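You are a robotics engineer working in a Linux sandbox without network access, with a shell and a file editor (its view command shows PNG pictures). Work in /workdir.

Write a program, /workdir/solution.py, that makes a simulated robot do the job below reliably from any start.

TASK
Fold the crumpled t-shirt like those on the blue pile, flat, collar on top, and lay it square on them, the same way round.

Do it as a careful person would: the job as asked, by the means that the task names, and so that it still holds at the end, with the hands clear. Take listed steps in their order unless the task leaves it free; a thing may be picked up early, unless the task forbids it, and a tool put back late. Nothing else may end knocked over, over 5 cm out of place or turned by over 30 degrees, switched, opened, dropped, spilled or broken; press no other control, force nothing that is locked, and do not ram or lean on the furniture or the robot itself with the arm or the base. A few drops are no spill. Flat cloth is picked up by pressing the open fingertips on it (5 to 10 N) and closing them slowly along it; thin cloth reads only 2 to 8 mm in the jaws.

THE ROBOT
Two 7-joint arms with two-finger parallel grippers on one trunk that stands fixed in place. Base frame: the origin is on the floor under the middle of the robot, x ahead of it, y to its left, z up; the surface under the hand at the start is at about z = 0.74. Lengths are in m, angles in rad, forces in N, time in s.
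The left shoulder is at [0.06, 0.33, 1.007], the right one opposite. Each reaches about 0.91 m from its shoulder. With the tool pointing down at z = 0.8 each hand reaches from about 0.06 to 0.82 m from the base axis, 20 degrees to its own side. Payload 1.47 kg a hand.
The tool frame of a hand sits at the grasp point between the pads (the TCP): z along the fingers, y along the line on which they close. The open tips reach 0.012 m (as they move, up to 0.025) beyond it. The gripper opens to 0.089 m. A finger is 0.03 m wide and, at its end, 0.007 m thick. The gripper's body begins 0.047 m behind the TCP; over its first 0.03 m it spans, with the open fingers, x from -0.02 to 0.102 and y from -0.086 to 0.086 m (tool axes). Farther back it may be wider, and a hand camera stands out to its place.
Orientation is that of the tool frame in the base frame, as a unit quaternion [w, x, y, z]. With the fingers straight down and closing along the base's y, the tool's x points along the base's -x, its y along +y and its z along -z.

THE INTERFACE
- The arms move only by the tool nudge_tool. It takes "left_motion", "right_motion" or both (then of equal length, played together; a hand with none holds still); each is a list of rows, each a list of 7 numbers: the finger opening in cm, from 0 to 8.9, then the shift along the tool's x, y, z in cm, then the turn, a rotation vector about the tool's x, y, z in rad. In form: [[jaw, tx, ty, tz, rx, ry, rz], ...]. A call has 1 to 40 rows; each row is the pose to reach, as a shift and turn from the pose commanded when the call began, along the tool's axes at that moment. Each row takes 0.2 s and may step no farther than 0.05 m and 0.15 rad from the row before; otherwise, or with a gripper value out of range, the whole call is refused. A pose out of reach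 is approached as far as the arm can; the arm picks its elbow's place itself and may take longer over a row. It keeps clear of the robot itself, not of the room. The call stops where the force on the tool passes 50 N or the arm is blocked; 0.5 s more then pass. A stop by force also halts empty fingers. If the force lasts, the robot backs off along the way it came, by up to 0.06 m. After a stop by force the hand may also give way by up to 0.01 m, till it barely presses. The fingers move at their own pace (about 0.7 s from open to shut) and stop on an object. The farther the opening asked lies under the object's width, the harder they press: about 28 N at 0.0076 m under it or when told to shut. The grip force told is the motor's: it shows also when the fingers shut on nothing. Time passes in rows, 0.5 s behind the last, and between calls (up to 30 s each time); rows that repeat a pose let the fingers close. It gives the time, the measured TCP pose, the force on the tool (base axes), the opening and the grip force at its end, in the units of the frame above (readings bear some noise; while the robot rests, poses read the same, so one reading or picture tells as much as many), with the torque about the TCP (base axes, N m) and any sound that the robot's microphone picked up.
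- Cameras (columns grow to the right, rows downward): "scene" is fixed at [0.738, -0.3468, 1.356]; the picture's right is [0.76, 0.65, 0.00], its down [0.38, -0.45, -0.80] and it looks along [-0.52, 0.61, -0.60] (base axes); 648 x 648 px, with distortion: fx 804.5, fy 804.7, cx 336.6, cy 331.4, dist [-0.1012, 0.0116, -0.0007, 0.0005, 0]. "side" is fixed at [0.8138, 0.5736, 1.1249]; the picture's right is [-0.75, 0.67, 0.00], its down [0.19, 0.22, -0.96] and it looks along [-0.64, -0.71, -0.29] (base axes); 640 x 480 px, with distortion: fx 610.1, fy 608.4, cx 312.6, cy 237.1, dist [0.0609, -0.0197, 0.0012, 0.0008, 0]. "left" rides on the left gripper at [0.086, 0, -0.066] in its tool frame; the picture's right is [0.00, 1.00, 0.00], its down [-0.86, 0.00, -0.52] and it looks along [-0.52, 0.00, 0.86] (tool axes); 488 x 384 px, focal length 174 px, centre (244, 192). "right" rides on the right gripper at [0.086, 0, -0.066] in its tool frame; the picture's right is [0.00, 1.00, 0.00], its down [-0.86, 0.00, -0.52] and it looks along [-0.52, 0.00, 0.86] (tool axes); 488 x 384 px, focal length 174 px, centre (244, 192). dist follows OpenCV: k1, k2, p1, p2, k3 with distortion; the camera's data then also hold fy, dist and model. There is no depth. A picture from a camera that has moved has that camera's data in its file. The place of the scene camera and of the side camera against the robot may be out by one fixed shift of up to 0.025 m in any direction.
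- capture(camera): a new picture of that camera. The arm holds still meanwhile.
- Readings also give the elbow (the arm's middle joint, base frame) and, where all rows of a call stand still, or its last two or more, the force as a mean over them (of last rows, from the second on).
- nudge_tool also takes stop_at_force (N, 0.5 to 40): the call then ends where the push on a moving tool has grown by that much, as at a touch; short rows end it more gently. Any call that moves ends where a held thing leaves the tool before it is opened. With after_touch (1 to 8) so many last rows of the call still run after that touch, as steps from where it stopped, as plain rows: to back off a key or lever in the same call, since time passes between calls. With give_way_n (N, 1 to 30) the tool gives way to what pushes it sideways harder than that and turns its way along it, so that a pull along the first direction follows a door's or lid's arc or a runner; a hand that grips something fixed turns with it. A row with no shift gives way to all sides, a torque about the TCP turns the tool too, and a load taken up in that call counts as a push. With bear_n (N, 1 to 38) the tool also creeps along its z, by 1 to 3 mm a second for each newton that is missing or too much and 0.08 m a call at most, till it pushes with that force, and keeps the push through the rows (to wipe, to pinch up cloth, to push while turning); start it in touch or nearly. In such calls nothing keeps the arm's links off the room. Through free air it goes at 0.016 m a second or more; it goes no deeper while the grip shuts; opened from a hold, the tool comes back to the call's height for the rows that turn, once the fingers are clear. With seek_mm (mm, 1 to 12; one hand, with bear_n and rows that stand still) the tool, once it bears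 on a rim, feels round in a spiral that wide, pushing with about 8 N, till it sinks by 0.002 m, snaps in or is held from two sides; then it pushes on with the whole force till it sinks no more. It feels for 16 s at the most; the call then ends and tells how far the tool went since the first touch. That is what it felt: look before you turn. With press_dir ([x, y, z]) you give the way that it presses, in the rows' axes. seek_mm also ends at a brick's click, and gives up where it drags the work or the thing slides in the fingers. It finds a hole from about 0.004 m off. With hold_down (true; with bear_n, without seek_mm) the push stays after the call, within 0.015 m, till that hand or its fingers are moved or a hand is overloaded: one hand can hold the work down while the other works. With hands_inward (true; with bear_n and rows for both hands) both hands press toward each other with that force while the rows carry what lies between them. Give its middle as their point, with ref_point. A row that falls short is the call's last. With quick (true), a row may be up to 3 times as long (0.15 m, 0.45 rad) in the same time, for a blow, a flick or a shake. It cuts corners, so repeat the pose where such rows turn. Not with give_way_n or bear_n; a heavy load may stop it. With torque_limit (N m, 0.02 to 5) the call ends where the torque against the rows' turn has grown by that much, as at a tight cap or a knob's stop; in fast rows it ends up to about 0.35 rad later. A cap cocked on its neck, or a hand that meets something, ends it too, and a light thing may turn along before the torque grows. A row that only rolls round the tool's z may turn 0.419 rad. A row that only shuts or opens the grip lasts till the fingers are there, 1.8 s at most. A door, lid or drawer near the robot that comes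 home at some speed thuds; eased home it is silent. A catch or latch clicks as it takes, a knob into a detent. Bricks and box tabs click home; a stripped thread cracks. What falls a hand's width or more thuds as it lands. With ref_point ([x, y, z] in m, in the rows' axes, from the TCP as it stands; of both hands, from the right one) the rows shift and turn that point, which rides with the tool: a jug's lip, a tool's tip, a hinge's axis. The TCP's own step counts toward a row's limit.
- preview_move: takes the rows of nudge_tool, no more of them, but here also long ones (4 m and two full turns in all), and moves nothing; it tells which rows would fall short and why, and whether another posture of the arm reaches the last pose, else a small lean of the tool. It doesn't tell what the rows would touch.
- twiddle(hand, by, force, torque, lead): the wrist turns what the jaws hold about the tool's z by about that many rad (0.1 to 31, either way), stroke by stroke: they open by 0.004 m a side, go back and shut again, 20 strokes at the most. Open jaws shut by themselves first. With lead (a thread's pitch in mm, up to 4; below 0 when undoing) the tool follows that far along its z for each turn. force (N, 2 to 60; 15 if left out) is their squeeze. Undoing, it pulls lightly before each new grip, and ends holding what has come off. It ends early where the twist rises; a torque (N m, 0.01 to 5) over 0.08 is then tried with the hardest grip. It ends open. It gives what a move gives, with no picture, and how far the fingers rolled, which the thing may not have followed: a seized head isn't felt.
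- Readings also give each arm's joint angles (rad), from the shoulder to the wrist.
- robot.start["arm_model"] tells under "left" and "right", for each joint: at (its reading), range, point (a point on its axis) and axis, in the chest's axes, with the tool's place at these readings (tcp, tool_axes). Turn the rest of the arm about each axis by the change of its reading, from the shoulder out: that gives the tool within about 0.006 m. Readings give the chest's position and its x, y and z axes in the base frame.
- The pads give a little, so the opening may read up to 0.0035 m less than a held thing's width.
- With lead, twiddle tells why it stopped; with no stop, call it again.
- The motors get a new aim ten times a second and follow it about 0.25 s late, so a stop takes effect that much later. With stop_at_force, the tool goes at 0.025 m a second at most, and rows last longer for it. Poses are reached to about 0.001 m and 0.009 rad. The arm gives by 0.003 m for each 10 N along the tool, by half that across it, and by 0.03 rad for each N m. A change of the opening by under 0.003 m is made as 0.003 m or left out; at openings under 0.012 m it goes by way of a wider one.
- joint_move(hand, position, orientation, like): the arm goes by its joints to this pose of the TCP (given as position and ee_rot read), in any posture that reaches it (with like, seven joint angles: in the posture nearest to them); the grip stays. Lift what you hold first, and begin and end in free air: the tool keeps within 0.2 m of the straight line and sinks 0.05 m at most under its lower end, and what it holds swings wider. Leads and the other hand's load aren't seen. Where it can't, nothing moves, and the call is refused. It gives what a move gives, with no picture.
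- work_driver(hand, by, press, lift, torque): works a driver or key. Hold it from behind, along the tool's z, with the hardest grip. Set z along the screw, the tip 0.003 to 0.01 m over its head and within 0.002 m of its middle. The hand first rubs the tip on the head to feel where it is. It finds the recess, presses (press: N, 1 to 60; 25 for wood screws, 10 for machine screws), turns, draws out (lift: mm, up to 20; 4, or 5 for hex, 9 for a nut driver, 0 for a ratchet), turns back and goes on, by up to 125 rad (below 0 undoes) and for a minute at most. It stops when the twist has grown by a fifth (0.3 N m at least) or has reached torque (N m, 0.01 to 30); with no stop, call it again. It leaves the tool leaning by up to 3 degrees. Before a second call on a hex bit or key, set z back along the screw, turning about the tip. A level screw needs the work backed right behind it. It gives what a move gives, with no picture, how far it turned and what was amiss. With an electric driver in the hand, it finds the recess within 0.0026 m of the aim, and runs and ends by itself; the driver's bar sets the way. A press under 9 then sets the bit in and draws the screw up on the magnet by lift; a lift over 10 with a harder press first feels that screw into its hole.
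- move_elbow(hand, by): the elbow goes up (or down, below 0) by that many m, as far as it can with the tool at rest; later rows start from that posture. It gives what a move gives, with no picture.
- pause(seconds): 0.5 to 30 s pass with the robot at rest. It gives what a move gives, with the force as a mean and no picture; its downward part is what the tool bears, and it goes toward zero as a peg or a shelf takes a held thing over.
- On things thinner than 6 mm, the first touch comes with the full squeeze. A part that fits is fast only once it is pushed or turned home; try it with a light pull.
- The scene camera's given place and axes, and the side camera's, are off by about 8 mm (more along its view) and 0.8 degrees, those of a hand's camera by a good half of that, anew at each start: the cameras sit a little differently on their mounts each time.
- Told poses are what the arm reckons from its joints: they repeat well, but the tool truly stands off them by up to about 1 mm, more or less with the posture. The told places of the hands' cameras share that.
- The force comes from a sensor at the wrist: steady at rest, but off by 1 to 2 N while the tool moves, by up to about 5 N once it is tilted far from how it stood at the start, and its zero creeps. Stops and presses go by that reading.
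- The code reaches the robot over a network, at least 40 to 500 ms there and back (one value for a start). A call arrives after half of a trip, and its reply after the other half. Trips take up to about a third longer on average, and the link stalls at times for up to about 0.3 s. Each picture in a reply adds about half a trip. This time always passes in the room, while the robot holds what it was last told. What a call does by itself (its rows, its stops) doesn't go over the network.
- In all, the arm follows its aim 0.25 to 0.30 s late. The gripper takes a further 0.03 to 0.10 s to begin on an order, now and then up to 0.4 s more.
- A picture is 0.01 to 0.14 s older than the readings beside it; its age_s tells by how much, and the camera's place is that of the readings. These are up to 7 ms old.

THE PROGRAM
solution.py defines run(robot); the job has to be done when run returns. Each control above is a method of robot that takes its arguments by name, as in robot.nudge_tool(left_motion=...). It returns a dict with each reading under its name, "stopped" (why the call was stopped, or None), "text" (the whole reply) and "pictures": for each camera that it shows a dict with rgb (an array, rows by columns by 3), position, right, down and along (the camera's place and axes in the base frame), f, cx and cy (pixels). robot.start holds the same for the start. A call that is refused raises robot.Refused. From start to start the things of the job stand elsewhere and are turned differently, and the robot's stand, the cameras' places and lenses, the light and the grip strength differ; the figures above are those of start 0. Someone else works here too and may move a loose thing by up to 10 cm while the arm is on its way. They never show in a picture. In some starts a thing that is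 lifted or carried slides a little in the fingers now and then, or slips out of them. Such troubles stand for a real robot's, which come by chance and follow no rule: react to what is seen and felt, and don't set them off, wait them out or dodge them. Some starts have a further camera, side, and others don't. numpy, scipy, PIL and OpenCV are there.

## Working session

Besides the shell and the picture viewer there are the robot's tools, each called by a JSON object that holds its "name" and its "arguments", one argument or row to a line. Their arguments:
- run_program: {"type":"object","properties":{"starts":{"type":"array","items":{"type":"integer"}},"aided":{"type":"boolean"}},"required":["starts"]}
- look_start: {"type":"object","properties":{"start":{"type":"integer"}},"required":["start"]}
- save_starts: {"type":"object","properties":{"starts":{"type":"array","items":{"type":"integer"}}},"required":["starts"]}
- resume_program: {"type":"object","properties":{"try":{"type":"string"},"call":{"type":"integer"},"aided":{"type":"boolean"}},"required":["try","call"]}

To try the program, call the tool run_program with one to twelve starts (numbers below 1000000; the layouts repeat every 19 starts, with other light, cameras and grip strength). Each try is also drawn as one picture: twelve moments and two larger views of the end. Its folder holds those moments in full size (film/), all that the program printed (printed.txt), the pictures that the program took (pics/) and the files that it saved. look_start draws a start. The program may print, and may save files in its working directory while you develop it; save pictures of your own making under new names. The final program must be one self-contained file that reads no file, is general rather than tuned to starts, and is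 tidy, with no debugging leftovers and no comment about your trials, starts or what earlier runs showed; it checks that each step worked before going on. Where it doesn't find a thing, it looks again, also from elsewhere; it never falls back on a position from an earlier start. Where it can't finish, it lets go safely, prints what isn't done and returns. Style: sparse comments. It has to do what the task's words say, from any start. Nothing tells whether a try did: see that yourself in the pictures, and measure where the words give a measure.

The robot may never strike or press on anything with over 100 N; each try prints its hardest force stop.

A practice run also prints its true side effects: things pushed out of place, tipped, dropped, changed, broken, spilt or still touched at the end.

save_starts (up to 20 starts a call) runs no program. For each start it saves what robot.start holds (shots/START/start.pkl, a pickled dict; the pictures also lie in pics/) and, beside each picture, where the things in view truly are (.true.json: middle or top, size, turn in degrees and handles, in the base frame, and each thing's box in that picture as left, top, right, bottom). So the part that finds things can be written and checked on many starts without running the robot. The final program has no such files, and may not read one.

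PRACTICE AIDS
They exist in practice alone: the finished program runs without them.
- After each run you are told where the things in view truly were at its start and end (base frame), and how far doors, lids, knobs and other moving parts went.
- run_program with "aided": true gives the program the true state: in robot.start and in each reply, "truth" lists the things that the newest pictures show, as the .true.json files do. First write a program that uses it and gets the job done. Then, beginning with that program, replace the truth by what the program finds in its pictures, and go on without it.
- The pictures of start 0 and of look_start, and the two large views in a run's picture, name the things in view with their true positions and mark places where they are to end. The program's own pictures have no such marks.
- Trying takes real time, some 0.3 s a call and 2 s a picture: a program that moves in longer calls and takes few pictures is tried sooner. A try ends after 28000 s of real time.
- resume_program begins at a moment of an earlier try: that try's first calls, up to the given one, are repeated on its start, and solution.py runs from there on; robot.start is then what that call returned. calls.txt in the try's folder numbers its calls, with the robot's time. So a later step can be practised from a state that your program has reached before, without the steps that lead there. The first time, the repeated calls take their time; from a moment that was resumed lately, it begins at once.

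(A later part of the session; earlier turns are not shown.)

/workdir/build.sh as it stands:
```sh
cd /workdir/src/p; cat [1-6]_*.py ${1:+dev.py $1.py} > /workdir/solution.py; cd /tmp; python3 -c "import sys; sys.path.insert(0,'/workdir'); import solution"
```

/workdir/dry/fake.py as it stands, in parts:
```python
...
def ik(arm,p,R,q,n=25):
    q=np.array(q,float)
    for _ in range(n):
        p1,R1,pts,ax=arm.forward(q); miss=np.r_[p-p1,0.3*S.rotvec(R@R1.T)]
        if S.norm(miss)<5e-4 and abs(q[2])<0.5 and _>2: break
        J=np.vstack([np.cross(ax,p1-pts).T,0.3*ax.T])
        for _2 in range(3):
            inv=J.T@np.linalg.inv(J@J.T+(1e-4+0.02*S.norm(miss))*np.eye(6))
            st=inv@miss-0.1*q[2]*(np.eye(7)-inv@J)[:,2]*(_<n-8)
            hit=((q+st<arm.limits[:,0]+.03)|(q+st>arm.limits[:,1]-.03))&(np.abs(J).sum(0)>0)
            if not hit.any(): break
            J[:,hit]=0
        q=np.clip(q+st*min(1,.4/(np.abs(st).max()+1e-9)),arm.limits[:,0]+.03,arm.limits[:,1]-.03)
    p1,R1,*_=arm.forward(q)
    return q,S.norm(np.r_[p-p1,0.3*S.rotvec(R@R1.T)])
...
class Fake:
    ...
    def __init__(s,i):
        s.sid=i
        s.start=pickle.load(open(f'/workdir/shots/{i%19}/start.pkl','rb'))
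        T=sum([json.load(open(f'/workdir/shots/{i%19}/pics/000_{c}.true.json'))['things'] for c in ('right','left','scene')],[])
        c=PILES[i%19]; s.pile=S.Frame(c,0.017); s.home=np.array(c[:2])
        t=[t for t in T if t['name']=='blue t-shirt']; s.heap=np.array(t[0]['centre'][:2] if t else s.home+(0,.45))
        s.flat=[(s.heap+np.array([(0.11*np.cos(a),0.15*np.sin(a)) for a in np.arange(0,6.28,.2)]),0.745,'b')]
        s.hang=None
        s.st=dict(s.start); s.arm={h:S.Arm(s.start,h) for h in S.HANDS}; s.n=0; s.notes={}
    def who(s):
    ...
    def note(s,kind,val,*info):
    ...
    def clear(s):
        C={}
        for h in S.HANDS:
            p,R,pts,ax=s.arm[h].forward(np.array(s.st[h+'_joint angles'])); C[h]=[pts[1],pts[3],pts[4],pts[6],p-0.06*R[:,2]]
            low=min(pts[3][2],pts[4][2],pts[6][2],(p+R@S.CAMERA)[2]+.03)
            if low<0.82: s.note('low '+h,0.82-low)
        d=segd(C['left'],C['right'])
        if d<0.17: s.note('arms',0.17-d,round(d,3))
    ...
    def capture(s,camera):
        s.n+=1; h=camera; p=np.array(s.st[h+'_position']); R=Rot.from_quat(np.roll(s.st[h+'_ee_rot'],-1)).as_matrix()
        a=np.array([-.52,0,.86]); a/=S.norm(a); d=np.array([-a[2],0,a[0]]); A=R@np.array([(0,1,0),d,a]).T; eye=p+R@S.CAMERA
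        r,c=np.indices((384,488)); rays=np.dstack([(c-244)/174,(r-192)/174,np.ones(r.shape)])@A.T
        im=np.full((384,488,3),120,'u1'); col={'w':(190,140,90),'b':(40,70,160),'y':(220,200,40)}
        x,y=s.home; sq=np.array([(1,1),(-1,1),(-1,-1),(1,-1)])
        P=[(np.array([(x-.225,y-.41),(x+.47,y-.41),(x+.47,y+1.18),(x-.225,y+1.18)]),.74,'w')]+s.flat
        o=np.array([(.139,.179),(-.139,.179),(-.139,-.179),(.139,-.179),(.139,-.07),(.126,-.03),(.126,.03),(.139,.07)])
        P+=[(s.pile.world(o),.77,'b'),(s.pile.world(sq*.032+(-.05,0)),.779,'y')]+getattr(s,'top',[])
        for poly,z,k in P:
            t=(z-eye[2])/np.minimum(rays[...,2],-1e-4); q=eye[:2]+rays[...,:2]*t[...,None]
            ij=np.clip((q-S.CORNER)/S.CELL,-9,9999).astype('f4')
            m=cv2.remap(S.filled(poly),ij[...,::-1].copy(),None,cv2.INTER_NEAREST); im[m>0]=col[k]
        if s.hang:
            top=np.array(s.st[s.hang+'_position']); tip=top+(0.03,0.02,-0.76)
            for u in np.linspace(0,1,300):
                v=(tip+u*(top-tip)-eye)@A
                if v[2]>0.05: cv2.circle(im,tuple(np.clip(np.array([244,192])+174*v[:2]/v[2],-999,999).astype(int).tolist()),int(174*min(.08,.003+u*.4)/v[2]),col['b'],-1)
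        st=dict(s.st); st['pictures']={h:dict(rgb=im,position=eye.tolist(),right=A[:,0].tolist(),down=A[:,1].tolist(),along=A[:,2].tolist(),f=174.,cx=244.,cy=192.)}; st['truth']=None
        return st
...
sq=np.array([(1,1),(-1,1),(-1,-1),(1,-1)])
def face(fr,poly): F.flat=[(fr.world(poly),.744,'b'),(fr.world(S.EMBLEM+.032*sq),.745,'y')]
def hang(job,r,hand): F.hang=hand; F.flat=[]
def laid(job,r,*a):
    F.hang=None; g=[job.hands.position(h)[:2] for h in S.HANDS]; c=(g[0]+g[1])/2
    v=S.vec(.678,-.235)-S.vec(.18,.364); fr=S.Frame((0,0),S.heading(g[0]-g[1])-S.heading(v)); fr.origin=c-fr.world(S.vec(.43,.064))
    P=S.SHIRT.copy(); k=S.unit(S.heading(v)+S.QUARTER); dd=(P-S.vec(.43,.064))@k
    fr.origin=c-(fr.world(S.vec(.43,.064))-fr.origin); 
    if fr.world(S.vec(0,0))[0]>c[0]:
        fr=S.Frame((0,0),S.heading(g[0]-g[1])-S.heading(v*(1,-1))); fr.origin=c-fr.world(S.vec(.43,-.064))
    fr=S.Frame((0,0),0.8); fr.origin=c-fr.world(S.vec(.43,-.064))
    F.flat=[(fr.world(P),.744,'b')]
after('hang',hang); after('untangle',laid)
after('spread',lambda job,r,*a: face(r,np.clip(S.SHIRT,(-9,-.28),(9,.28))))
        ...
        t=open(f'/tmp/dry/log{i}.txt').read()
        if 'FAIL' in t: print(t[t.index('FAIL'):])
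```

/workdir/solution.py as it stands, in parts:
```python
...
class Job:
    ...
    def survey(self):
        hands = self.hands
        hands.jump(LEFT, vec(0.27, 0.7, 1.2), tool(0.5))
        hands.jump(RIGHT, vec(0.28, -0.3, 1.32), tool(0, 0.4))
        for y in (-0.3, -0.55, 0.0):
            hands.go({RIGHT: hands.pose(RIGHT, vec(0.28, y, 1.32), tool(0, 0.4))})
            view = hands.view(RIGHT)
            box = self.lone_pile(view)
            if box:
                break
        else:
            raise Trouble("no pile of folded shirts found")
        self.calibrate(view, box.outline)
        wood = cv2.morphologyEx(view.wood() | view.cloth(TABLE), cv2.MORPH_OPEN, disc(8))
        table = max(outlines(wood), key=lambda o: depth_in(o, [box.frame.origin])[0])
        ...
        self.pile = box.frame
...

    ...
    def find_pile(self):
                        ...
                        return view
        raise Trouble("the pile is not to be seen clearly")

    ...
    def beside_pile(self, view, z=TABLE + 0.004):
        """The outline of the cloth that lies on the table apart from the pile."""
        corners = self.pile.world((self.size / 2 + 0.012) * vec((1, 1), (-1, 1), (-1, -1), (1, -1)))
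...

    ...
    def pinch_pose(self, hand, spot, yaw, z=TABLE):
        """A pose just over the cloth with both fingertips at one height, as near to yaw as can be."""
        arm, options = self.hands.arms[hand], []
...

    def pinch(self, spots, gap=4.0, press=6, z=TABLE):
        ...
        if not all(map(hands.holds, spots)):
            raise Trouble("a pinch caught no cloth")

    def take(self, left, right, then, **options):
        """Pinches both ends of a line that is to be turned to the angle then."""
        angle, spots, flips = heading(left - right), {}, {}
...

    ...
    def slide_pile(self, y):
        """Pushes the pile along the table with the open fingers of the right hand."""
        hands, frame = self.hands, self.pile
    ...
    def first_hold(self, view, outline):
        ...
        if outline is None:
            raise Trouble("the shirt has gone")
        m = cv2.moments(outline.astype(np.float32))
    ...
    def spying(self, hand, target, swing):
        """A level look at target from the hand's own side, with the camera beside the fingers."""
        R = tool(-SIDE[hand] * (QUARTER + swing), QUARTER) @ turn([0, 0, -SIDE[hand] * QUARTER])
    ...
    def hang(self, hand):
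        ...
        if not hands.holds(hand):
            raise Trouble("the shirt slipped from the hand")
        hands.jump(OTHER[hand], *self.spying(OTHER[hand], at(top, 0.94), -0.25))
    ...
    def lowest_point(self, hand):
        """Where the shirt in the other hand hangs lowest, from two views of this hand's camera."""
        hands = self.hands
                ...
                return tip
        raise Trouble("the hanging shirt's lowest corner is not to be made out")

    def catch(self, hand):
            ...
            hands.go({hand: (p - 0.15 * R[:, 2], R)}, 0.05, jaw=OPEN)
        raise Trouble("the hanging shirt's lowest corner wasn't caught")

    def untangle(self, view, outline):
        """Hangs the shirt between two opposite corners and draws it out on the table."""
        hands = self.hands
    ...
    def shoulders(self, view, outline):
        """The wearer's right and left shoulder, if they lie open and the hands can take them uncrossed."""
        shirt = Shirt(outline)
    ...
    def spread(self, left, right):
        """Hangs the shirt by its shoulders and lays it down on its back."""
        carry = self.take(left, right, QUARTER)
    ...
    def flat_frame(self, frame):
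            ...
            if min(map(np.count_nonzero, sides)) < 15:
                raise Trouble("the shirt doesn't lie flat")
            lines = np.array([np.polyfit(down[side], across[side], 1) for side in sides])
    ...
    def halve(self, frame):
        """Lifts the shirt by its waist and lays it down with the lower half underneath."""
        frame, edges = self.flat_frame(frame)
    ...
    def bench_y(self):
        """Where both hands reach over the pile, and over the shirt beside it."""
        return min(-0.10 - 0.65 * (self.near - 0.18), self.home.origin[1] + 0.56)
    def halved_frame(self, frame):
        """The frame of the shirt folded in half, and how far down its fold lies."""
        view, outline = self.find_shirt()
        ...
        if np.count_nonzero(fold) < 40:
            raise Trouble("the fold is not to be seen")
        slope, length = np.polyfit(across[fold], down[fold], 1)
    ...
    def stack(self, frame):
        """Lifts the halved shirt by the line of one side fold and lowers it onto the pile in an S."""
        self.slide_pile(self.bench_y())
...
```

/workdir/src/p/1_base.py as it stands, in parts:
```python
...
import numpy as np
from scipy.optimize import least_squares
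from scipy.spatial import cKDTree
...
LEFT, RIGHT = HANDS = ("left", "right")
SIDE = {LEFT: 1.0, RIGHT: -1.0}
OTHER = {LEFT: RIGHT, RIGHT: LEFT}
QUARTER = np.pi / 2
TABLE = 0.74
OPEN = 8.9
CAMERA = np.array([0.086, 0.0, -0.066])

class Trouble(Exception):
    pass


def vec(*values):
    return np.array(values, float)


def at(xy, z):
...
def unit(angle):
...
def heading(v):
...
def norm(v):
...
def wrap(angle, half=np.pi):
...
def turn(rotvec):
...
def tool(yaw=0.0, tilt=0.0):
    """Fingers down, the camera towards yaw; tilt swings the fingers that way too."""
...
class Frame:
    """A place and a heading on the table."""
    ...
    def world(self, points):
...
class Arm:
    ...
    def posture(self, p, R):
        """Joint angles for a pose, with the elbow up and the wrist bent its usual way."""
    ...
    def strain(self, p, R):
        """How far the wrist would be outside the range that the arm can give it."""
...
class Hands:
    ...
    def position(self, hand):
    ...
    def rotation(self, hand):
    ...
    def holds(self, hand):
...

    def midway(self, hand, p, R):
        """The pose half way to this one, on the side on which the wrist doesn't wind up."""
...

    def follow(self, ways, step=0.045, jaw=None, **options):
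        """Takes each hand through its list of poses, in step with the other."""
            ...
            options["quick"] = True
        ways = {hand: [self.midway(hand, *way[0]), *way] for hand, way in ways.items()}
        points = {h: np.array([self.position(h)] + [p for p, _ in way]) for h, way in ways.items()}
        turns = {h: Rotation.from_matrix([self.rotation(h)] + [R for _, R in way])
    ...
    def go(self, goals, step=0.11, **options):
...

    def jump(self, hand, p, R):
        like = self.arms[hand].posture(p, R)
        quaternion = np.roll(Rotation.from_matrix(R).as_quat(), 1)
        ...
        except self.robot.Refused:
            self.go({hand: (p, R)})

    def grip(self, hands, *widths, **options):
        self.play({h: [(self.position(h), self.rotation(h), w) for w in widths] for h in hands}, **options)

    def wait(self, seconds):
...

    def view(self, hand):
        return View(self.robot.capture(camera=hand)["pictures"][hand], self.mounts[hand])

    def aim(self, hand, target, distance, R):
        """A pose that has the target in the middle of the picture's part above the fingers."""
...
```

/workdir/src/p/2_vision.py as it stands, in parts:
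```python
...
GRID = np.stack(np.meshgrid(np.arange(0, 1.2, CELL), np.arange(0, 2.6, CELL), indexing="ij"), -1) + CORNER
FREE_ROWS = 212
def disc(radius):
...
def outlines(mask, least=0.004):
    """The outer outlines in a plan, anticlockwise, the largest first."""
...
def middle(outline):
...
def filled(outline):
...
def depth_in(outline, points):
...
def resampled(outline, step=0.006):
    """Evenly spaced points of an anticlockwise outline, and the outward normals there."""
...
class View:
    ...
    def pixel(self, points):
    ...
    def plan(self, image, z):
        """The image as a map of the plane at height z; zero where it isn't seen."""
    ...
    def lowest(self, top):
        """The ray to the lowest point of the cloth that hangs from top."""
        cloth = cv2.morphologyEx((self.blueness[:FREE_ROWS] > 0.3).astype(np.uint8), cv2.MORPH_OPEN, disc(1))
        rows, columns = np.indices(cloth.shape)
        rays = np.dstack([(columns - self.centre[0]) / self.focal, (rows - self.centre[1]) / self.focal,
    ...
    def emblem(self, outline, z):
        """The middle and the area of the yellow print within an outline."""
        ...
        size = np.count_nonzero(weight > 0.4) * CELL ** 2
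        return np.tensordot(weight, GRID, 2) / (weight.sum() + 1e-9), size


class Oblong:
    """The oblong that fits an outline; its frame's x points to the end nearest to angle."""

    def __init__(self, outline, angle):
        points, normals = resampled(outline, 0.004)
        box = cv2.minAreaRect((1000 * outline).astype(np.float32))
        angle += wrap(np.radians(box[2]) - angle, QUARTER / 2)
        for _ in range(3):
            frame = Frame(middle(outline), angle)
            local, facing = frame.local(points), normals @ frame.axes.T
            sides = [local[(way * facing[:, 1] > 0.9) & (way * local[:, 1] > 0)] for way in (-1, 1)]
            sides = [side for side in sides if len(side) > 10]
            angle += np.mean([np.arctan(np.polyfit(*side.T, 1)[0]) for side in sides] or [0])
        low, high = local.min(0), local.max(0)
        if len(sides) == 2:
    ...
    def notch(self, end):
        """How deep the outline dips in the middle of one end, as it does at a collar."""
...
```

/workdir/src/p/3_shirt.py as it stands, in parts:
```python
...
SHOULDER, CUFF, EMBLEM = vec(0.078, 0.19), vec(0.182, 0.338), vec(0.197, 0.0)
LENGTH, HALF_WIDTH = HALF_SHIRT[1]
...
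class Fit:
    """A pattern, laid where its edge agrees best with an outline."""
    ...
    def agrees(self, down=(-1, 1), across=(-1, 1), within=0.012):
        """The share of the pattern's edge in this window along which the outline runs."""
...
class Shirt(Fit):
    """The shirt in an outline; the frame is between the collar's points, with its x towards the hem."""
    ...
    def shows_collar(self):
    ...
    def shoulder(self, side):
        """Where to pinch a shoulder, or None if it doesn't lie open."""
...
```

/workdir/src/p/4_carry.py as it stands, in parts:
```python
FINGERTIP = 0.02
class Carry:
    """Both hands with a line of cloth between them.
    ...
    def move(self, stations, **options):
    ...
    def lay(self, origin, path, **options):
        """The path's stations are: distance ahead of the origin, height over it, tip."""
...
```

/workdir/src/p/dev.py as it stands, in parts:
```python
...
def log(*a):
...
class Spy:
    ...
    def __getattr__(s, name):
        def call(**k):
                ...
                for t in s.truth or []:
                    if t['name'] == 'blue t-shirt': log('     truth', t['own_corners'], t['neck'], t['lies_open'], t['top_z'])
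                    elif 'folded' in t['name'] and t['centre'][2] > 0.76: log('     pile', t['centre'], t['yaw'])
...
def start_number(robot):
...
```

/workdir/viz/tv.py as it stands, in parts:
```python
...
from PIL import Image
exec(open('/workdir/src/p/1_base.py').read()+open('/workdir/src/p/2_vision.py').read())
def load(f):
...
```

View /workdir/viz/a.png

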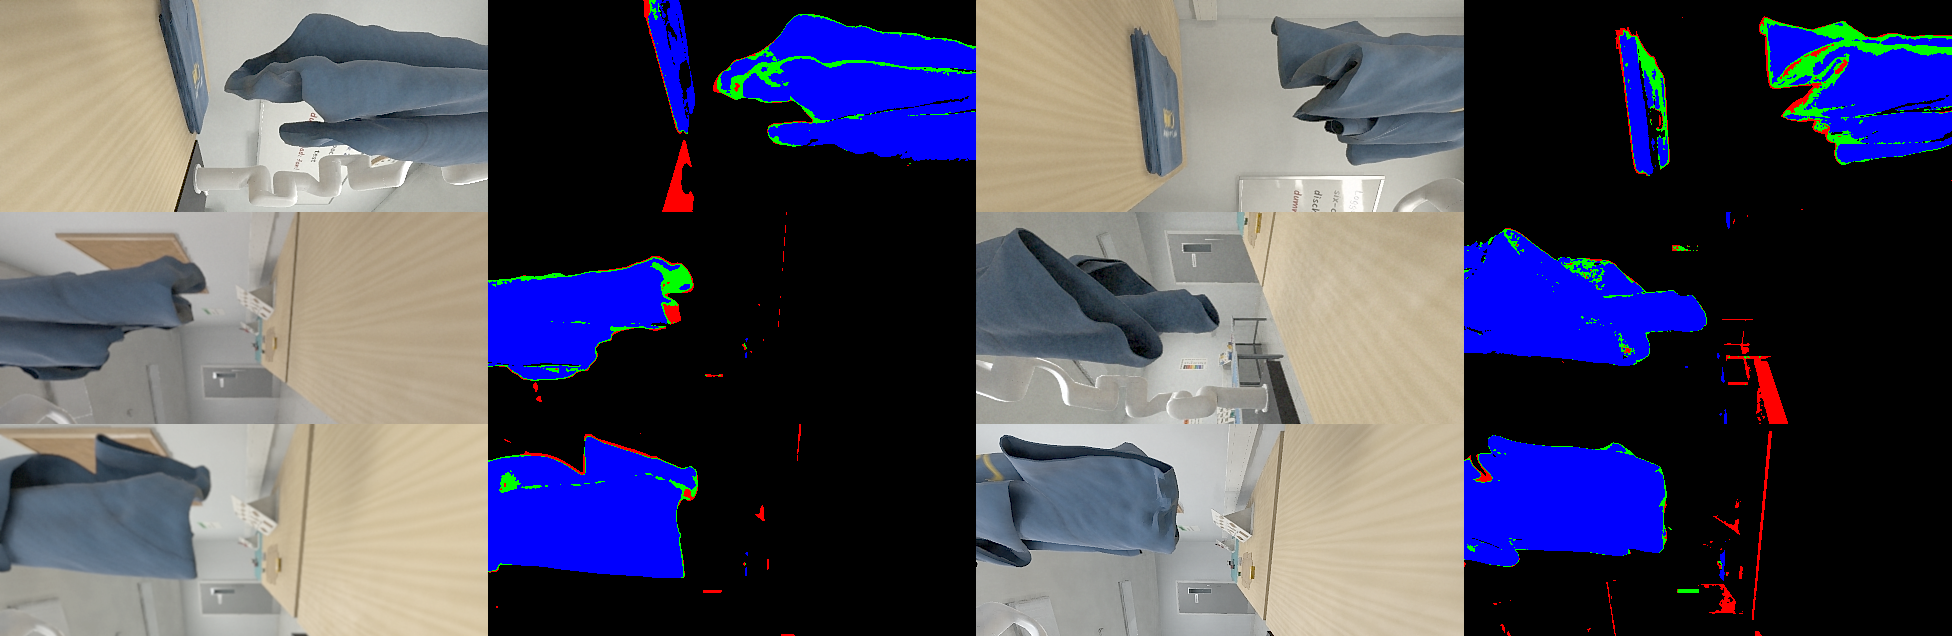

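```bash
cd /workdir/src/p; cp -r ../p ../p_012; python3 - <<'EOF'
s=open('1_base.py').read()
a=s.index('    def midway'); b=s.index('    def follow')
s=s[:a]+s[b:]
s=s.replace("        ways = {hand: [self.midway(hand, *way[0]), *way] for hand, way in ways.items()}\n","")
s=s.replace('''class Trouble(Exception):
    pass
''','''class Trouble(Exception):
    pass


class Missed(Trouble):
    """A pinch caught nothing; the shirt lies as it did."""
''')
s=s.replace('''    def jump(self, hand, p, R):
        like =''','''    def travel(self, hand, p, R):
        """Goes through free air by the joints, so that the arm arrives in its usual posture."""
        if norm(p - self.position(hand)) + norm(R - self.rotation(hand)) < 0.03:
            return
        like =''')
s=s.replace('''            self.go({hand: (p, R)})

''','''            self.go({hand: (p, R)})
        if self.state["stopped"]:
            raise Trouble(self.state["stopped"])

''')
s=s.replace('''    def view(self, hand):
''','''    def view(self, hand, pose=None):
        if pose:
            self.travel(hand, *pose)
''')
open('1_base.py','w').write(s)

s=open('2_vision.py').read()
s=s.replace("from scipy","from scipy")
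s=s.replace('''        cloth = cv2.morphologyEx((self.blueness[:FREE_ROWS] > 0.3).astype(np.uint8), cv2.MORPH_OPEN, disc(1))
        rows,''','''        blue, grey = self.blueness[:FREE_ROWS] > 0.3, self.rgb[:FREE_ROWS].mean(2)
        if not blue.any():
            raise Trouble("no cloth hangs from the hand")
        cloth = (blue | (grey < 1.2 * np.median(grey[blue]))).astype(np.uint8)
        cloth = cv2.morphologyEx(cloth, cv2.MORPH_OPEN, disc(2)) & cv2.dilate(blue.astype(np.uint8), disc(12))
        rows,''')
s=s.replace('''        return np.tensordot(weight, GRID, 2) / (weight.sum() + 1e-9), size
''','''        return np.tensordot(weight, GRID, 2) / (weight.sum() + 1e-9), size

    def lettering(self, outline, z, angle):
        """A frame on the yellow print, its x down the shirt as the lines of the print tell."""
        centre, size = self.emblem(outline, z)
        if size < 0.002:
            raise Trouble("the shirt's front doesn't show")
        red, inside = self.plan(self.rgb[..., 0], z), cv2.erode(filled(outline), disc(8)) > 0
        inside &= np.linalg.norm(GRID - centre, axis=-1) < 0.11
        weights = np.clip(red[inside] / np.median(red[inside]) - 1.5, 0, 2)

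        def sharpness(angle):
            profile = np.histogram((GRID[inside] - centre) @ unit(angle), 440, (-0.11, 0.11), weights=weights)[0]
            return np.sum(cv2.GaussianBlur(profile, (0, 0), 4) ** 2)

        return Frame(centre, max(angle + np.arange(-0.35, 0.35, 0.005), key=sharpness))
''')
open('2_vision.py','w').write(s)
EOF
cat > 5_job.py <<'EOF'
PILE_TOP = 0.779
DIAGONAL = 0.685
SQUARE = vec((1, 1), (-1, 1), (-1, -1), (1, -1))


class Job:
    CLOSING = (1, 0.65, 0.33, 0)
    SHIFT = 0.0
    STACK = (4.0, 6)
    WAIST = 0.015

    def __init__(self, robot):
        self.hands = Hands(robot)
        self.pile = self.home = None
        self.shirt_y = 0.0
        self.untouched = True

    # Looking

    def survey(self):
        hands = self.hands
        self.rest(LEFT)
        for y in (0.0, -0.3, -0.55):
            view = hands.view(RIGHT, hands.pose(RIGHT, vec(0.28, y, 1.32), tool(0, 0.4)))
            box = self.lone_pile(view)
            if box and box.frame.origin[1] > y - 0.45:
                break
        if not box:
            raise Trouble("no pile of folded shirts found")
        self.pile = box.frame
        self.measure_table(view)
        self.calibrate(view, box.outline)
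        self.measure_table(view)
        box = self.lone_pile(self.view_pile()) or box
        self.pile = self.home = Frame(box.frame.origin, box.frame.angle + np.pi * (box.notch(-1) > box.notch(1) + 0.004))
        self.shape, self.size = self.pile.local(box.outline), vec(box.length, box.width) + 0.007

    def lone_pile(self, view):
        boxes = [Oblong(outline, 0.0) for outline in outlines(view.cloth(PILE_TOP - 0.01), 0.07)]
        boxes = [box for box in boxes if box.fill > 0.88 and view.emblem(box.outline, PILE_TOP)[1] > 0.001]
        return max(boxes, key=lambda box: box.fill, default=None)

    def measure_table(self, view):
        wood = outlines(cv2.morphologyEx(view.wood(), cv2.MORPH_OPEN, disc(5)))
        if not wood:
            raise Trouble("no table found")
        table = resampled(cv2.convexHull(wood[0].astype(np.float32))[:, 0])[0]
        offset = table - self.pile.origin
        self.near = np.median(table[(offset[:, 0] < 0) & (np.abs(offset[:, 1] - 0.2) < 0.3), 0])
        self.right_end = table[np.abs(offset[:, 0]) < 0.1, 1].min()

    def calibrate(self, view, outline):
        hands = self.hands
        mark = at(view.emblem(outline, PILE_TOP)[0], PILE_TOP)
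        window = mark[:2] + 0.09 * SQUARE
        sightings = [(view, view.pixel(mark))]
        for distance, yaw, tilt, aside in ((0.5, 0, 0.17, 0.2), (0.3, 0, 0.9, 0), (0.22, 0, 0.17, 0),
                                           (0.32, 1.0, 0.17, 0.1), (0.32, -1.0, 0.17, -0.1)):
            target = mark + at(aside * unit(yaw + QUARTER), 0)
            view = hands.view(RIGHT, hands.aim(RIGHT, target, distance, tool(yaw, tilt)))
            spot, size = view.emblem(window, PILE_TOP)
            if size > 0.001:
                sightings.append((view, view.pixel(at(spot, PILE_TOP))))
        mount, mark = calibrate(sightings, mark)
        if max(norm(view.pixel(mark) - pixel) for view, pixel in sightings) < 2:
            hands.mounts[RIGHT] = mount

    def view_pile(self):
        return self.hands.view(RIGHT, self.hands.aim(RIGHT, at(self.pile.origin, PILE_TOP), 0.46, tool(-QUARTER, 0.17)))

    def find_pile(self):
        for _ in range(3):
            view, expected = self.view_pile(), self.pile
            found = outlines(view.cloth(PILE_TOP - 0.01), 0.05)
            if found:
                outline = max(found, key=lambda o: depth_in(o, [expected.origin])[0])
                fit = Fit(outline, self.shape, expected.angle + np.arange(-0.6, 0.61, 0.05))
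                if fit.agrees() > 0.45:
                    self.pile = fit.frame
                    if norm(fit.frame.origin - expected.origin) < 0.035:
                        return
        raise Trouble("the pile is not to be seen clearly")

    def rest(self, hand):
        if hand == LEFT:
            self.hands.travel(LEFT, vec(0.27, 0.7, 1.2), tool(0.5))
        else:
            self.hands.travel(RIGHT, vec(0.45, max(-0.4, self.right_end + 0.25), 1.2), tool())

    def beside_pile(self, view, z=TABLE + 0.004):
        """The outline of the cloth that lies on the table apart from the pile."""
        corners = self.pile.world((self.size / 2 + 0.012) * SQUARE)
        shadow = view.eye[:2] + (corners - view.eye[:2]) * (view.eye[2] - z) / (view.eye[2] - PILE_TOP)
        hull = cv2.convexHull(np.vstack([corners, shadow]).astype(np.float32))[:, 0]
        cloth = view.cloth(z) & (1 - filled(hull)) & (GRID[..., 0] > self.near - 0.05)
        found = outlines(cv2.morphologyEx(cloth, cv2.MORPH_OPEN, disc(2)), 0.008)
        return found[0] if found else None

    def find_shirt(self):
        hands = self.hands
        self.rest(LEFT)
        for y in (self.shirt_y, 0.1, -0.4):
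            place = vec(self.near + 0.07, np.clip(y, max(-0.4, self.right_end + 0.45), 0.1), 1.32)
            view = hands.view(RIGHT, hands.pose(RIGHT, place, tool(0, 0.4)))
            outline = self.beside_pile(view)
            if outline is not None:
                self.shirt_y = middle(outline)[1]
                break
        return view, outline

    def look_closely(self, spot, distance):
        self.rest(LEFT)
        view = self.hands.view(RIGHT, self.hands.aim(RIGHT, at(spot, TABLE), distance, tool(0, 0.17)))
        outline = self.beside_pile(view)
        if outline is None:
            raise Trouble("the shirt has gone")
        return view, outline

    # Taking hold and letting go

    def pinch_pose(self, hand, spot, yaw, z):
        """A pose just over the cloth with both fingertips at one height, as near to yaw as can be."""
        arm, options = self.hands.arms[hand], []
        for swing in np.arange(0, 1.5, 0.15):
            for tilt in np.arange(-0.7, 0.71, 0.05):
                R = tool(yaw + np.clip(wrap(arm.bearing(spot) - yaw, QUARTER), -swing, swing), tilt)
                p = at(spot, z + 0.011 + 0.015 * abs(np.sin(tilt))) - FINGERTIP * R[:, 2]
                options.append((100 * arm.strain(p, R) + swing + abs(tilt), p, R))
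        return min(options, key=lambda option: option[0])[1:]

    def pinch(self, spots, gap=4.0, press=6, z=TABLE):
        hands = self.hands
        poses = {hand: self.pinch_pose(hand, spot, yaw, z) for hand, (spot, yaw) in spots.items()}
        for hand in sorted(spots, reverse=True):
            hands.travel(hand, *hands.pose(hand, poses[hand][0] + (0, 0, 0.17), poses[hand][1]))
        hands.follow({hand: [(p + (0, 0, 0.05), R)] for hand, (p, R) in poses.items()}, 0.04, jaw=gap)
        hands.go(poses, 0.025)
        hands.grip(spots, *(gap * share for share in self.CLOSING), bear_n=press)
        if not all(map(hands.holds, spots)):
            self.release(spots)
            raise Missed("a pinch caught no cloth")

    def take(self, left, right, then, **options):
        """Pinches both ends of a line that is to be turned to the angle then."""
        angle, spots, flips = QUARTER + wrap(heading(left - right) - QUARTER), {}, {}
        for hand, spot in zip(HANDS, (left, right)):
            bearing = self.hands.arms[hand].bearing(spot)
            flips[hand] = min((0, -np.pi), key=lambda f: abs(angle + f - bearing) + abs(then + f + 0.3 * SIDE[hand]))
            spots[hand] = spot, angle + flips[hand]
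        self.pinch(spots, **options)
        return Carry(self.hands, flips)

    def release(self, which=HANDS, gap=3.0):
        hands = self.hands
        hands.grip(which, gap)
        ways = {}
        for hand in which:
            p, R = hands.position(hand) - 0.04 * hands.rotation(hand)[:, 2], hands.rotation(hand)
            ways[hand] = [(p, R), hands.pose(hand, p + (0, 0, 0.12), R)]
        hands.follow(ways, 0.05)

    def slide_pile(self, y):
        """Pushes the pile along the table with the open fingers of the right hand."""
        hands, frame = self.hands, self.pile
        if abs(y - frame.origin[1]) < 0.012:
            return
        way = np.sign(y - frame.origin[1])
        behind = way * (self.size[1] / 2 + 0.013)
        first, last = frame.origin[1] - behind, y - behind
        R = tool(QUARTER, -0.25) if way < 0 or first < self.right_end + 0.2 else tool(-QUARTER)

        def pose(y, z):
            p, Q = hands.pose(RIGHT, vec(frame.origin[0] + 0.005, y, TABLE + z + 0.02), R)
            return p - (0, 0, 0.02) - FINGERTIP * Q[:, 2], Q

        hands.travel(RIGHT, *pose(first - 0.035 * way, 0.2))
        hands.follow({RIGHT: [pose(first - 0.035 * way, 0.06)]}, 0.04, jaw=OPEN)
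        hands.follow({RIGHT: [pose(first - 0.035 * way, 0.007), pose(first, 0.007)]}, 0.025)
        hands.follow({RIGHT: [pose(y, 0.007) for y in np.linspace(first, last, 9)[1:]]}, 0.025)
        hands.follow({RIGHT: [pose(last - 0.03 * way, 0.01), pose(last - 0.04 * way, 0.18)]})
        self.pile = Frame((frame.origin[0], y), frame.angle)

    # Untangling

    def reaches(self, hand, spot, most=0.82):
        return spot[0] > self.near + 0.005 and norm(spot - self.hands.arms[hand].shoulder[:2]) < most

    def open_cuff(self, view, outline):
        """The hand that is to take a cuff so that the shirt is then drawn out face down, and that cuff."""
        shirt = Shirt(outline)
        if shirt.shows_collar():
            face = 1 if view.emblem(outline, TABLE)[1] > 0.001 else -1
            for hand in (RIGHT, LEFT):
                side = -face * SIDE[hand]
                spot = shirt.frame.world(CUFF * (1, side))
                if shirt.agrees((0.1, 0.3), (0.3 * side, 0.4 * side), 0.015) > 0.75 and self.reaches(hand, spot):
                    return hand, spot
        return None

    def loose_end(self, outline):
        """A hand, and the place and yaw at which it is to take the end of a heap away from the pile."""
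        outline = self.look_closely(middle(outline), 0.55)[1]
        m = cv2.moments(outline.astype(np.float32))
        away = heading(middle(outline) - self.pile.origin)
        frame = Frame(middle(outline), away + wrap(np.arctan2(2 * m["mu11"], m["mu20"] - m["mu02"]) / 2 - away, QUARTER))
        local = frame.local(outline)
        ends = frame.world(local[np.argsort(3 * np.abs(local[:, 1] - 0.02) - local[:, 0])] - (0.022, 0))
        for spot in (*ends[depth_in(outline, ends) > 0.005], frame.origin):
            for hand in (RIGHT, LEFT):
                if self.reaches(hand, spot, 0.79):
                    return hand, spot, wrap(frame.angle - QUARTER, QUARTER)
        raise Trouble("the shirt is out of reach")

    def spying(self, hand, target, swing):
        """A level look at target from the hand's own side, with the camera beside the fingers."""
        R = tool(-SIDE[hand] * (QUARTER + swing), QUARTER) @ turn([0, 0, -SIDE[hand] * QUARTER])
        return target - R @ (0.3 * vec(-0.17, 0, 0.985) + CAMERA), R

    def hang(self, hand):
        hands = self.hands
        top = vec(max(self.near + 0.17, 0.46), 0.08 * SIDE[hand], 1.68)
        if hand == LEFT:
            top[1] = max(top[1], self.right_end + 0.64)
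        R = tool(-0.4 * SIDE[hand])
        p = hands.position(hand)
        hands.follow({hand: [hands.pose(hand, at(p, max(p[2], 0.9)), hands.rotation(hand)),
                             hands.pose(hand, at((p + top) / 2, max(p[2], 1.15)), R)]})
        hands.follow({hand: [hands.pose(hand, at(top, z), R) for z in (1.35, 1.5, 1.68)]}, 0.07)
        if not hands.holds(hand):
            raise Trouble("the shirt slipped from the hand")
        hands.travel(OTHER[hand], *self.spying(OTHER[hand], at(top, 0.94), -0.25))
        hands.wait(1.5)

    def lowest_point(self, hand):
        """Where the shirt in the other hand hangs lowest, from two views of this hand's camera."""
        hands = self.hands
        top = hands.position(OTHER[hand])
        tip, sightings = at(top, 0.94), []
        for _ in range(3):
            rays = []
            for swing in (-0.25, 0.35):
                pose = self.spying(hand, at(tip, max(tip[2], 0.94)), swing)
                if norm(pose[0] - hands.position(hand)) > 0.01:
                    hands.go({hand: pose}, 0.08, jaw=OPEN)
                view = hands.view(hand)
                rays.append((view.eye, view.lowest(top)))
            (a, u), (b, v) = rays
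            s, t = np.linalg.lstsq(np.c_[u, -v], b - a, rcond=None)[0]
            found = (a + s * u + b + t * v) / 2
            if norm(found[:2] - top[:2]) < 0.2:
                doubt = norm(a + s * u - b - t * v) + 0.15 * abs(found[2] - a[2])
                tip = found
                sightings.append((doubt, *tip))
                if doubt < 0.018:
                    break
        if not sightings:
            raise Trouble("the hanging shirt's lowest corner is not to be made out")
        return vec(*min(sightings)[1:])

    def catch(self, hand):
        hands = self.hands
        R = tool(-1.4 * SIDE[hand], 1.45)
        for _ in range(3):
            tip = self.lowest_point(hand)
            p = at(tip, max(tip[2] + 0.025, 0.88))
            hands.go({hand: (p - 0.12 * R[:, 2], R)}, 0.11, jaw=OPEN)
            hands.go({hand: (p + 0.005 * R[:, 2], R)}, 0.03)
            hands.grip([hand], 0)
            if hands.holds(hand):
                return norm(hands.position(LEFT) - hands.position(RIGHT))
            hands.go({hand: (p - 0.15 * R[:, 2], R)}, 0.05, jaw=OPEN)
        raise Trouble("the hanging shirt's lowest corner wasn't caught")

    def untangle(self, hand, spot, yaw, by_cuff, z=TABLE):
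        """Hangs the shirt between two opposite corners and draws it out on the table."""
        hands = self.hands
        self.rest(OTHER[hand])
        self.pinch({hand: (spot, yaw)}, z=z)
        self.untouched = False
        self.shirt_y = max(0.0, self.pile.origin[1] + (0.48 if hand == LEFT and by_cuff else 0.54))
        for last in (False, True):
            self.hang(hand)
            span = self.catch(OTHER[hand])
            carry = Carry(hands, {LEFT: -np.pi, RIGHT: 0})
            done = last or (by_cuff and span > DIAGONAL)
            carry.half = span / 2 - 0.05 if done else span / 3
            carry.centre, carry.angle = vec(self.near + 0.15, self.shirt_y, TABLE + 0.54), QUARTER
            carry.move([(carry.centre, QUARTER, 0.0)])
            if done:
                break
            self.release([hand], OPEN)
            self.rest(hand)
            hand = OTHER[hand]
        carry.half = span / 2 + 0.003
        origin = vec(min(self.near + 0.5, 0.79), self.shirt_y, TABLE)
        carry.lay(origin, [(-0.48, 0.48, 0), (-0.46, 0.44, 0), (-0.33, 0.36, 0), (-0.21, 0.25, 0),
                           (-0.11, 0.14, 0), (-0.04, 0.06, 0), (0, 0.025, 0)])
        self.release(gap=5.0)

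    # Folding

    def shoulders(self, view, outline):
        """The wearer's right and left shoulder, if they lie open and the hands can take them uncrossed."""
        shirt = Shirt(outline)
        face = 1 if view.emblem(outline, TABLE)[1] > 0.001 else -1
        left, right = (shirt.shoulder(-face * SIDE[hand]) for hand in HANDS)
        if (shirt.shows_collar() and left is not None and right is not None and left[1] > right[1] + 0.03
                and self.reaches(LEFT, left) and self.reaches(RIGHT, right)):
            return left, right
        return None

    def spread(self, left, right):
        """Hangs the shirt by its shoulders and lays it down on its back."""
        carry = self.take(left, right, QUARTER)
        self.shirt_y = max(0.0, self.pile.origin[1] + 0.47)
        end = vec(min(self.near + 0.56, 0.80 - 0.3 * self.shirt_y), self.shirt_y, TABLE)
        run = end[0] - self.near - 0.04
        carry.move([(at(carry.centre, TABLE + 0.28), carry.angle, 0.0), (end + (0.08 - run, 0, 0.65), QUARTER, 0.0)])
        carry.tighten(0.015)
        carry.lay(end, [(-run, 0.62, 0), (0.01 - run, run + 0.02, 0), (-0.25, 0.27, 0), (-0.1, 0.11, 0), (0, 0.02, -0.3)])
        self.release()
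        return end[:2] + (SHOULDER[0] - EMBLEM[0], 0)

    def waist(self, spot):
        """Where to pinch both sides of the shirt that lies on its back, for the fold across it."""
        view, outline = self.look_closely(spot - (0.08, 0), 0.52)
        frame = view.lettering(outline, TABLE + 0.004, np.pi)
        down, across = frame.local(resampled(outline, 0.004)[0]).T
        row = self.size[0] - EMBLEM[0] - self.WAIST
        sides = [side * across[(np.abs(down - row) < 0.02) & (side * across > 0.1)] for side in (-1, 1)]
        if min(map(len, sides)) < 5 or sum(map(np.median, sides)) < 2 * HALF_WIDTH - 0.07:
            raise Trouble("the shirt doesn't lie flat")
        return [frame(row, side * (np.median(edge) - 0.026)) for side, edge in zip((-1, 1), sides)]

    def halve(self, spot):
        """Lifts the shirt by its waist and lays it down with the lower half underneath."""
        carry = self.take(*self.waist(spot), QUARTER)
        self.shirt_y = self.bench_y() + 0.44
        fold = vec(self.near + 0.05, self.shirt_y, TABLE)
        carry.move([(carry.centre + (0.08, 0, 0.2), carry.angle, 0.0),
                    (vec(fold[0] + 0.36, carry.centre[1], TABLE + 0.42), QUARTER, 0.0),
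                    (fold + (0.41, 0, 0.40), QUARTER, 0.0)])
        carry.tighten(0.025)
        carry.lay(fold, [(0.41, 0.375, 0), (0.27, 0.265, 0), (0.13, 0.14, 0), (0.04, 0.05, 0.2), (0, 0.02, 0.3)])
        self.release()
        return fold[:2] + (self.size[0] - EMBLEM[0], 0)

    def bench_y(self):
        """Where both hands reach over the pile, and over the shirt beside it."""
        return min(-0.10 - 0.65 * (self.near - 0.18), self.home.origin[1] + 0.56)

    def halved_frame(self, spot):
        """The frame of the shirt folded in half, and how far down its fold lies."""
        view, outline = self.look_closely(spot - (0, 0.06), 0.5)
        frame = view.lettering(outline, TABLE + 0.008, np.pi)
        down, across = frame.local(resampled(outline, 0.004)[0]).T
        fold = (down > 0.1) & (np.abs(across) < 0.17)
        if np.count_nonzero(fold) < 40:
            raise Trouble("the fold is not to be seen")
        slope, below = np.polyfit(across[fold], down[fold], 1)
        self.skew = slope
        frame = Frame(frame.origin, frame.angle - np.arctan(slope))
        return Frame(frame.world(-EMBLEM), frame.angle), EMBLEM[0] + below

    def stack(self, spot):
        """Lifts the halved shirt by the line of one side fold and lowers it onto the pile in an S."""
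        self.rest(LEFT)
        self.slide_pile(self.bench_y())
        self.find_pile()
        frame, length = self.halved_frame(spot)
        width, pile = self.size[1], self.pile
        low, high = length - 0.022, max(0.06, 2 * length - LENGTH + 0.022)
        angle = pile.angle + np.pi
        carry = self.take(frame(low, width / 2), frame(high, width / 2), angle, z=TABLE + 0.002, gap=self.STACK[0], press=self.STACK[1])
        edge = at(pile(length / 2 + 0.003 - (low + high) / 2, width / 2), PILE_TOP)
        apart = vec(-0.35, 0.35)
        carry.move([(carry.centre + (0, 0.06, 0.25), carry.angle, 0.0),
                    (at(carry.centre, PILE_TOP + 0.53), angle, apart),
                    (edge + at(-0.2 * pile.axes[1], 0.53), angle, apart)])
        carry.tighten(0.012)
        self.hands.wait(1.0)
        s = self.SHIFT
        carry.lay(edge, [(-0.19 + s, 0.50, apart), (-0.055 + s, 0.38, apart), (0.03 + s, 0.29, apart), (0, 0.255, apart),
                         (-0.15, 0.13, apart), (0.045 - width, 0.05, (-0.1, 0.35)), (-width, 0.02, (0, 0.35))])
        self.release()

    def make_room(self):
        park = max(-0.25, self.right_end + 0.27)
        if self.pile.origin[1] > park + 0.03:
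            self.slide_pile(park)

    def put_down(self):
        """Lowers whatever a hand still holds onto the table beside the pile, and lets go."""
        hands = self.hands
        holders = [hand for hand in HANDS if hands.holds(hand)]
        self.shirt_y = max(0.0, self.pile.origin[1] + 0.45)
        if len(holders) == 2:
            lower = min(holders, key=lambda hand: hands.position(hand)[2])
            slack = hands.position(OTHER[lower]) - hands.position(lower)
            hands.go({lower: (hands.position(lower) + 0.03 * slack / norm(slack), hands.rotation(lower))}, 0.03)
            holders.remove(lower)
        free = [hand for hand in HANDS if hand not in holders]
        hands.jaws.update({hand: 0 for hand in holders})
        self.release(free, 5.0)
        for hand in free:
            self.rest(hand)
        for hand in holders:
            p, R = hands.position(hand), tool(hands.arms[hand].bearing(vec(0.5, self.shirt_y)))
            place = vec(self.near + 0.22, self.shirt_y)
            hands.go({hand: hands.pose(hand, at(p, max(p[2], 1.3)), hands.rotation(hand))}, 0.045)
            hands.travel(hand, *hands.pose(hand, at(place, 1.45), R))
            hands.follow({hand: [hands.pose(hand, at(place, 1.0), R), hands.pose(hand, at(place + (0.1, 0), 0.86), R)]})
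            self.release([hand], 5.0)
            self.rest(hand)
EOF
cat > e6.py <<'EOF'
def run(robot):
    sid = start_number(robot); k = (sid // 19) % 12
    spy = Spy(robot); job = Job(spy); spy.mounts = job.hands.mounts; hands = job.hands
    job.SHIFT = (0, -0.03)[k % 2]
    job.STACK = ((4.0, 6), (5.0, 6))[k // 2 % 2]
    job.WAIST = (0.015, 0.025)[k // 4 % 2]
    log('variant', k, job.SHIFT, job.STACK, job.WAIST)
    tighten = Carry.tighten
    def spying(c, most):
        h = c.half; tighten(c, most); log('taut', h, c.half); tag = spy.tag; spy.tag = 'air'; job.hands.view(RIGHT); spy.tag = tag
    Carry.tighten = spying
    try:
        job.survey(); log('SURVEY', job.near, job.right_end, job.size, job.home.origin, job.home.angle, job.hands.mounts[RIGHT] * 1000)
        for n in range(4):
            try:
                job.make_room()
                spy.tag = 'open'; view, outline = job.find_shirt(); spy.tag = ''
                spots = not job.untouched and job.shoulders(view, outline)
                if not spots:
                    cuff = not job.untouched and job.open_cuff(view, outline)
                    if cuff: job.untangle(*cuff, 0.0, True)
                    else: job.untangle(*job.loose_end(outline), job.untouched)
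                    continue
                spot = job.spread(*spots)
                spy.tag = 'flat'; spot = job.halve(spot)
                spy.tag = 'half'; job.stack(spot); log('SKEW', job.skew)
                break
            except Trouble:
                log('TROUBLE', traceback.format_exc()[-300:]); spy.tag = ''
                job.put_down()
        else: return
        job.rest(LEFT)
        spy.tag = 'end'; job.view_pile()
        spy.tag = 'side'
        for yaw in (0.0, 1.2): hands.view(RIGHT, hands.aim(RIGHT, at(job.pile.origin, PILE_TOP), 0.36, tool(yaw, 0.9)))
        job.slide_pile(job.home.origin[1])
        spy.tag = 'back'; job.view_pile()
    except Exception:
        log('FAIL', traceback.format_exc()[-400:])
EOF
python3 - <<'EOF'
s=open('/workdir/src/p/dev.py').read()
s=s.replace("'jump',","'travel',").replace("t['lies_open'], t['top_z'])","t['lies_open'], t['top_z'], t.get('size'), t.get('yaw'))")
open('/workdir/src/p/dev.py','w').write(s)
s=open('/workdir/dry/fake.py').read()
s=s.replace("o=np.array([(.139,.179),(-.139,.179),(-.139,-.179),(.139,-.179),(.139,-.07),(.126,-.03),(.126,.03),(.139,.07)])","o=np.array([(.165,.139),(-.179,.139),(-.179,-.139),(.165,-.139),(.179,-.07),(.165,-.03),(.165,.03),(.179,.07)])")
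s=s.replace("-0.1*q[2]*","-0.0*q[2]*").replace("and abs(q[2])<0.5 and _>2","").replace("'jump'","'travel'")
s=s.replace("            if low<0.82:","            wall=min(pts[2][1],pts[3][1],pts[4][1],pts[6][1],(p+R@S.CAMERA)[1]+.03,(p+R@(0,.05,-.06))[1]+.02,(p+R@(0,-.05,-.06))[1]+.02)-(s.home[1]-.41)\n            if wall<0.06: s.note('wall',0.06-wall,round(wall,3))\n            if abs(s.st[h+'_joint angles'][2])>1.2: s.note('drift '+h,abs(s.st[h+'_joint angles'][2]))\n            if low<0.82:")
s=s.replace("def face(fr,poly): F.flat=[(fr.world(poly),.744,'b'),(fr.world(S.EMBLEM+.032*sq),.745,'y')]","def face(c,poly): fr=S.Frame(c+(.197,0),np.pi); F.flat=[(fr.world(poly),.744,'b'),(fr.world(S.EMBLEM+(.022,.05)*sq),.745,'y')]")
s=s.replace("    fr=S.Frame((0,0),0.8); fr.origin=c-fr.world(S.vec(.43,-.064))","    m=-1 if a[0]=='left' and a[3] and F.lays else 1; F.lays+=1\n    fr=S.Frame((0,0),0.68*m); fr.origin=c-fr.world(S.vec(.43,-.064*m))+(0.03,0)").replace("s.hang=None\n        s.st","s.hang=None; s.lays=0\n        s.st")
s=s.replace("    F.flat=[(fr.world(P),.744,'b')]","    F.flat=[(fr.world(P),.744,'b')]\n    if a[0]=='left' and F.lays==1: fr=S.Frame((0,0),-0.68); fr.origin=c-fr.world(S.vec(.43,.064))+(.03,0); F.flat=[(fr.world(P),.744,'b'),(fr.world(S.EMBLEM+(.022,.05)*sq),.745,'y')]")
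s=s.replace("        if 'FAIL' in t:","        if 'TROUBLE' in t: print(t[t.index('TROUBLE'):][:330])\n        if 'FAIL' in t:")
open('/workdir/dry/fake.py','w').write(s)
EOF
cd /workdir; sh build.sh e6; cd /tmp; rm /tmp/dry/log*; python3 /workdir/dry/fake.py 0 1 2 4 5 9 16 17 | cut -c1-150; grep -h "SURVEY\|BACK" /tmp/dry/log*.txt | cut -c1-60
```

```text
== 0 [ 0.55 -0.37] time 187 calls 100
== 1 [ 0.45 -0.27] time 237 calls 124
   35 untangle:813<run:1007 short left 0.02 [0.38, 0.52, 1.3] [-0.6, 0.5, -0.9, 0.1, 0.8, 2.6, -2.2]
   57 untangle:813<run:1006 drift left 1.795
   58 lay:523<untangle:821 drift left 2.265
   59 release:680<untangle:823 drift left 2.265
   60 release:685<untangle:823 drift left 2.233
   110 release:685<stack:910 arms 0.036 0.134
== 2 [ 0.4  -0.52] time 199 calls 103
   37 lay:523<untangle:821 drift right 2.277
   38 release:680<untangle:823 drift right 2.277
   39 release:685<untangle:823 drift right 2.236
   40 rest:611<find_shirt:626 drift right 2.149
   89 release:685<stack:910 arms 0.017 0.153
== 4 [ 0.55 -0.57] time 198 calls 103
   79 pinch:660<take:675 arms 0.028 0.142
   80 pinch:661<take:675 arms 0.025 0.145
   81 pinch:662<take:675 arms 0.013 0.157
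   82 pinch:663<take:675 arms 0.009 0.161
   83 stack:902<run:1011 arms 0.01 0.16
   84 tighten:516<spying:995 arms 0.017 0.153
   87 lay:523<stack:908 arms 0.009 0.161
   89 release:685<stack:910 arms 0.013 0.157
== 5 [ 0.55 -0.27] time 224 calls 118
== 9 [ 0.45 -0.77] time 203 calls 105
   85 stack:902<run:1011 arms 0.029 0.141
   86 tighten:516<spying:995 arms 0.034 0.136
   89 lay:523<stack:908 arms 0.035 0.135
   90 release:680<stack:910 arms 0.002 0.168
   91 release:685<stack:910 arms 0.019 0.151
== 16 [ 0.4  -0.67] time 200 calls 103
   37 lay:523<untangle:821 drift right 2.337
   38 release:680<untangle:823 drift right 2.337
   39 release:685<untangle:823 drift right 2.299
   40 rest:611<find_shirt:626 drift right 2.217
   89 release:685<stack:910 arms 0.023 0.147
== 17 [ 0.4  -0.02] time 246 calls 129
   6 view:220<calibrate:585 wall 0.022 0.038
   8 view:220<calibrate:585 wall 0.034 0.026
   10 view:220<calibrate:585 wall 0.102 -0.042
   12 view:220<calibrate:585 wall 0.045 0.015
   23 view:220<look_closely:638 arms 0.037 0.133
   40 untangle:813<run:1007 short left 0.02 [0.33, 0.63, 1.3] [-0.8, 0.5, -0.0, 0.1, 0.0, 2.5, -2.4]
   41 lay:523<untangle:821 wall 0.037 0.023
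   62 untangle:813<run:1006 drift left 1.921
   63 lay:523<untangle:821 drift left 2.327
   63 lay:523<untangle:821 wall 0.037 0.023
   70 pinch:660<take:675 arms 0.005 0.165
   71 pinch:661<take:675 arms 0.003 0.167
   74 spread:843<run:1009 arms 0.011 0.159
   115 release:685<stack:910 arms 0.017 0.153
   119 view:220<run:1020 wall 0.133 -0.073
   121 view:220<run:1020 wall 0.08 -0.02
SURVEY 0.331 -0.784 [0.37, 0.287] [0.553, -0.374] 0.018 [-0.
SURVEY 0.226 -0.686 [0.37, 0.285] [0.453, -0.274] 0.017 [-0.
SURVEY 0.178 -1.086 [0.37, 0.288] [0.403, -0.674] 0.02 [-0.1
SURVEY 0.178 -0.436 [0.37, 0.286] [0.404, -0.024] 0.02 [0.06
SURVEY 0.178 -0.936 [0.371, 0.287] [0.404, -0.524] 0.018 [-0
SURVEY 0.331 -0.986 [0.37, 0.287] [0.553, -0.574] 0.018 [-0.
SURVEY 0.331 -0.686 [0.37, 0.287] [0.553, -0.275] 0.019 [-0.
SURVEY 0.226 -1.186 [0.369, 0.286] [0.453, -0.774] 0.018 [-0
```

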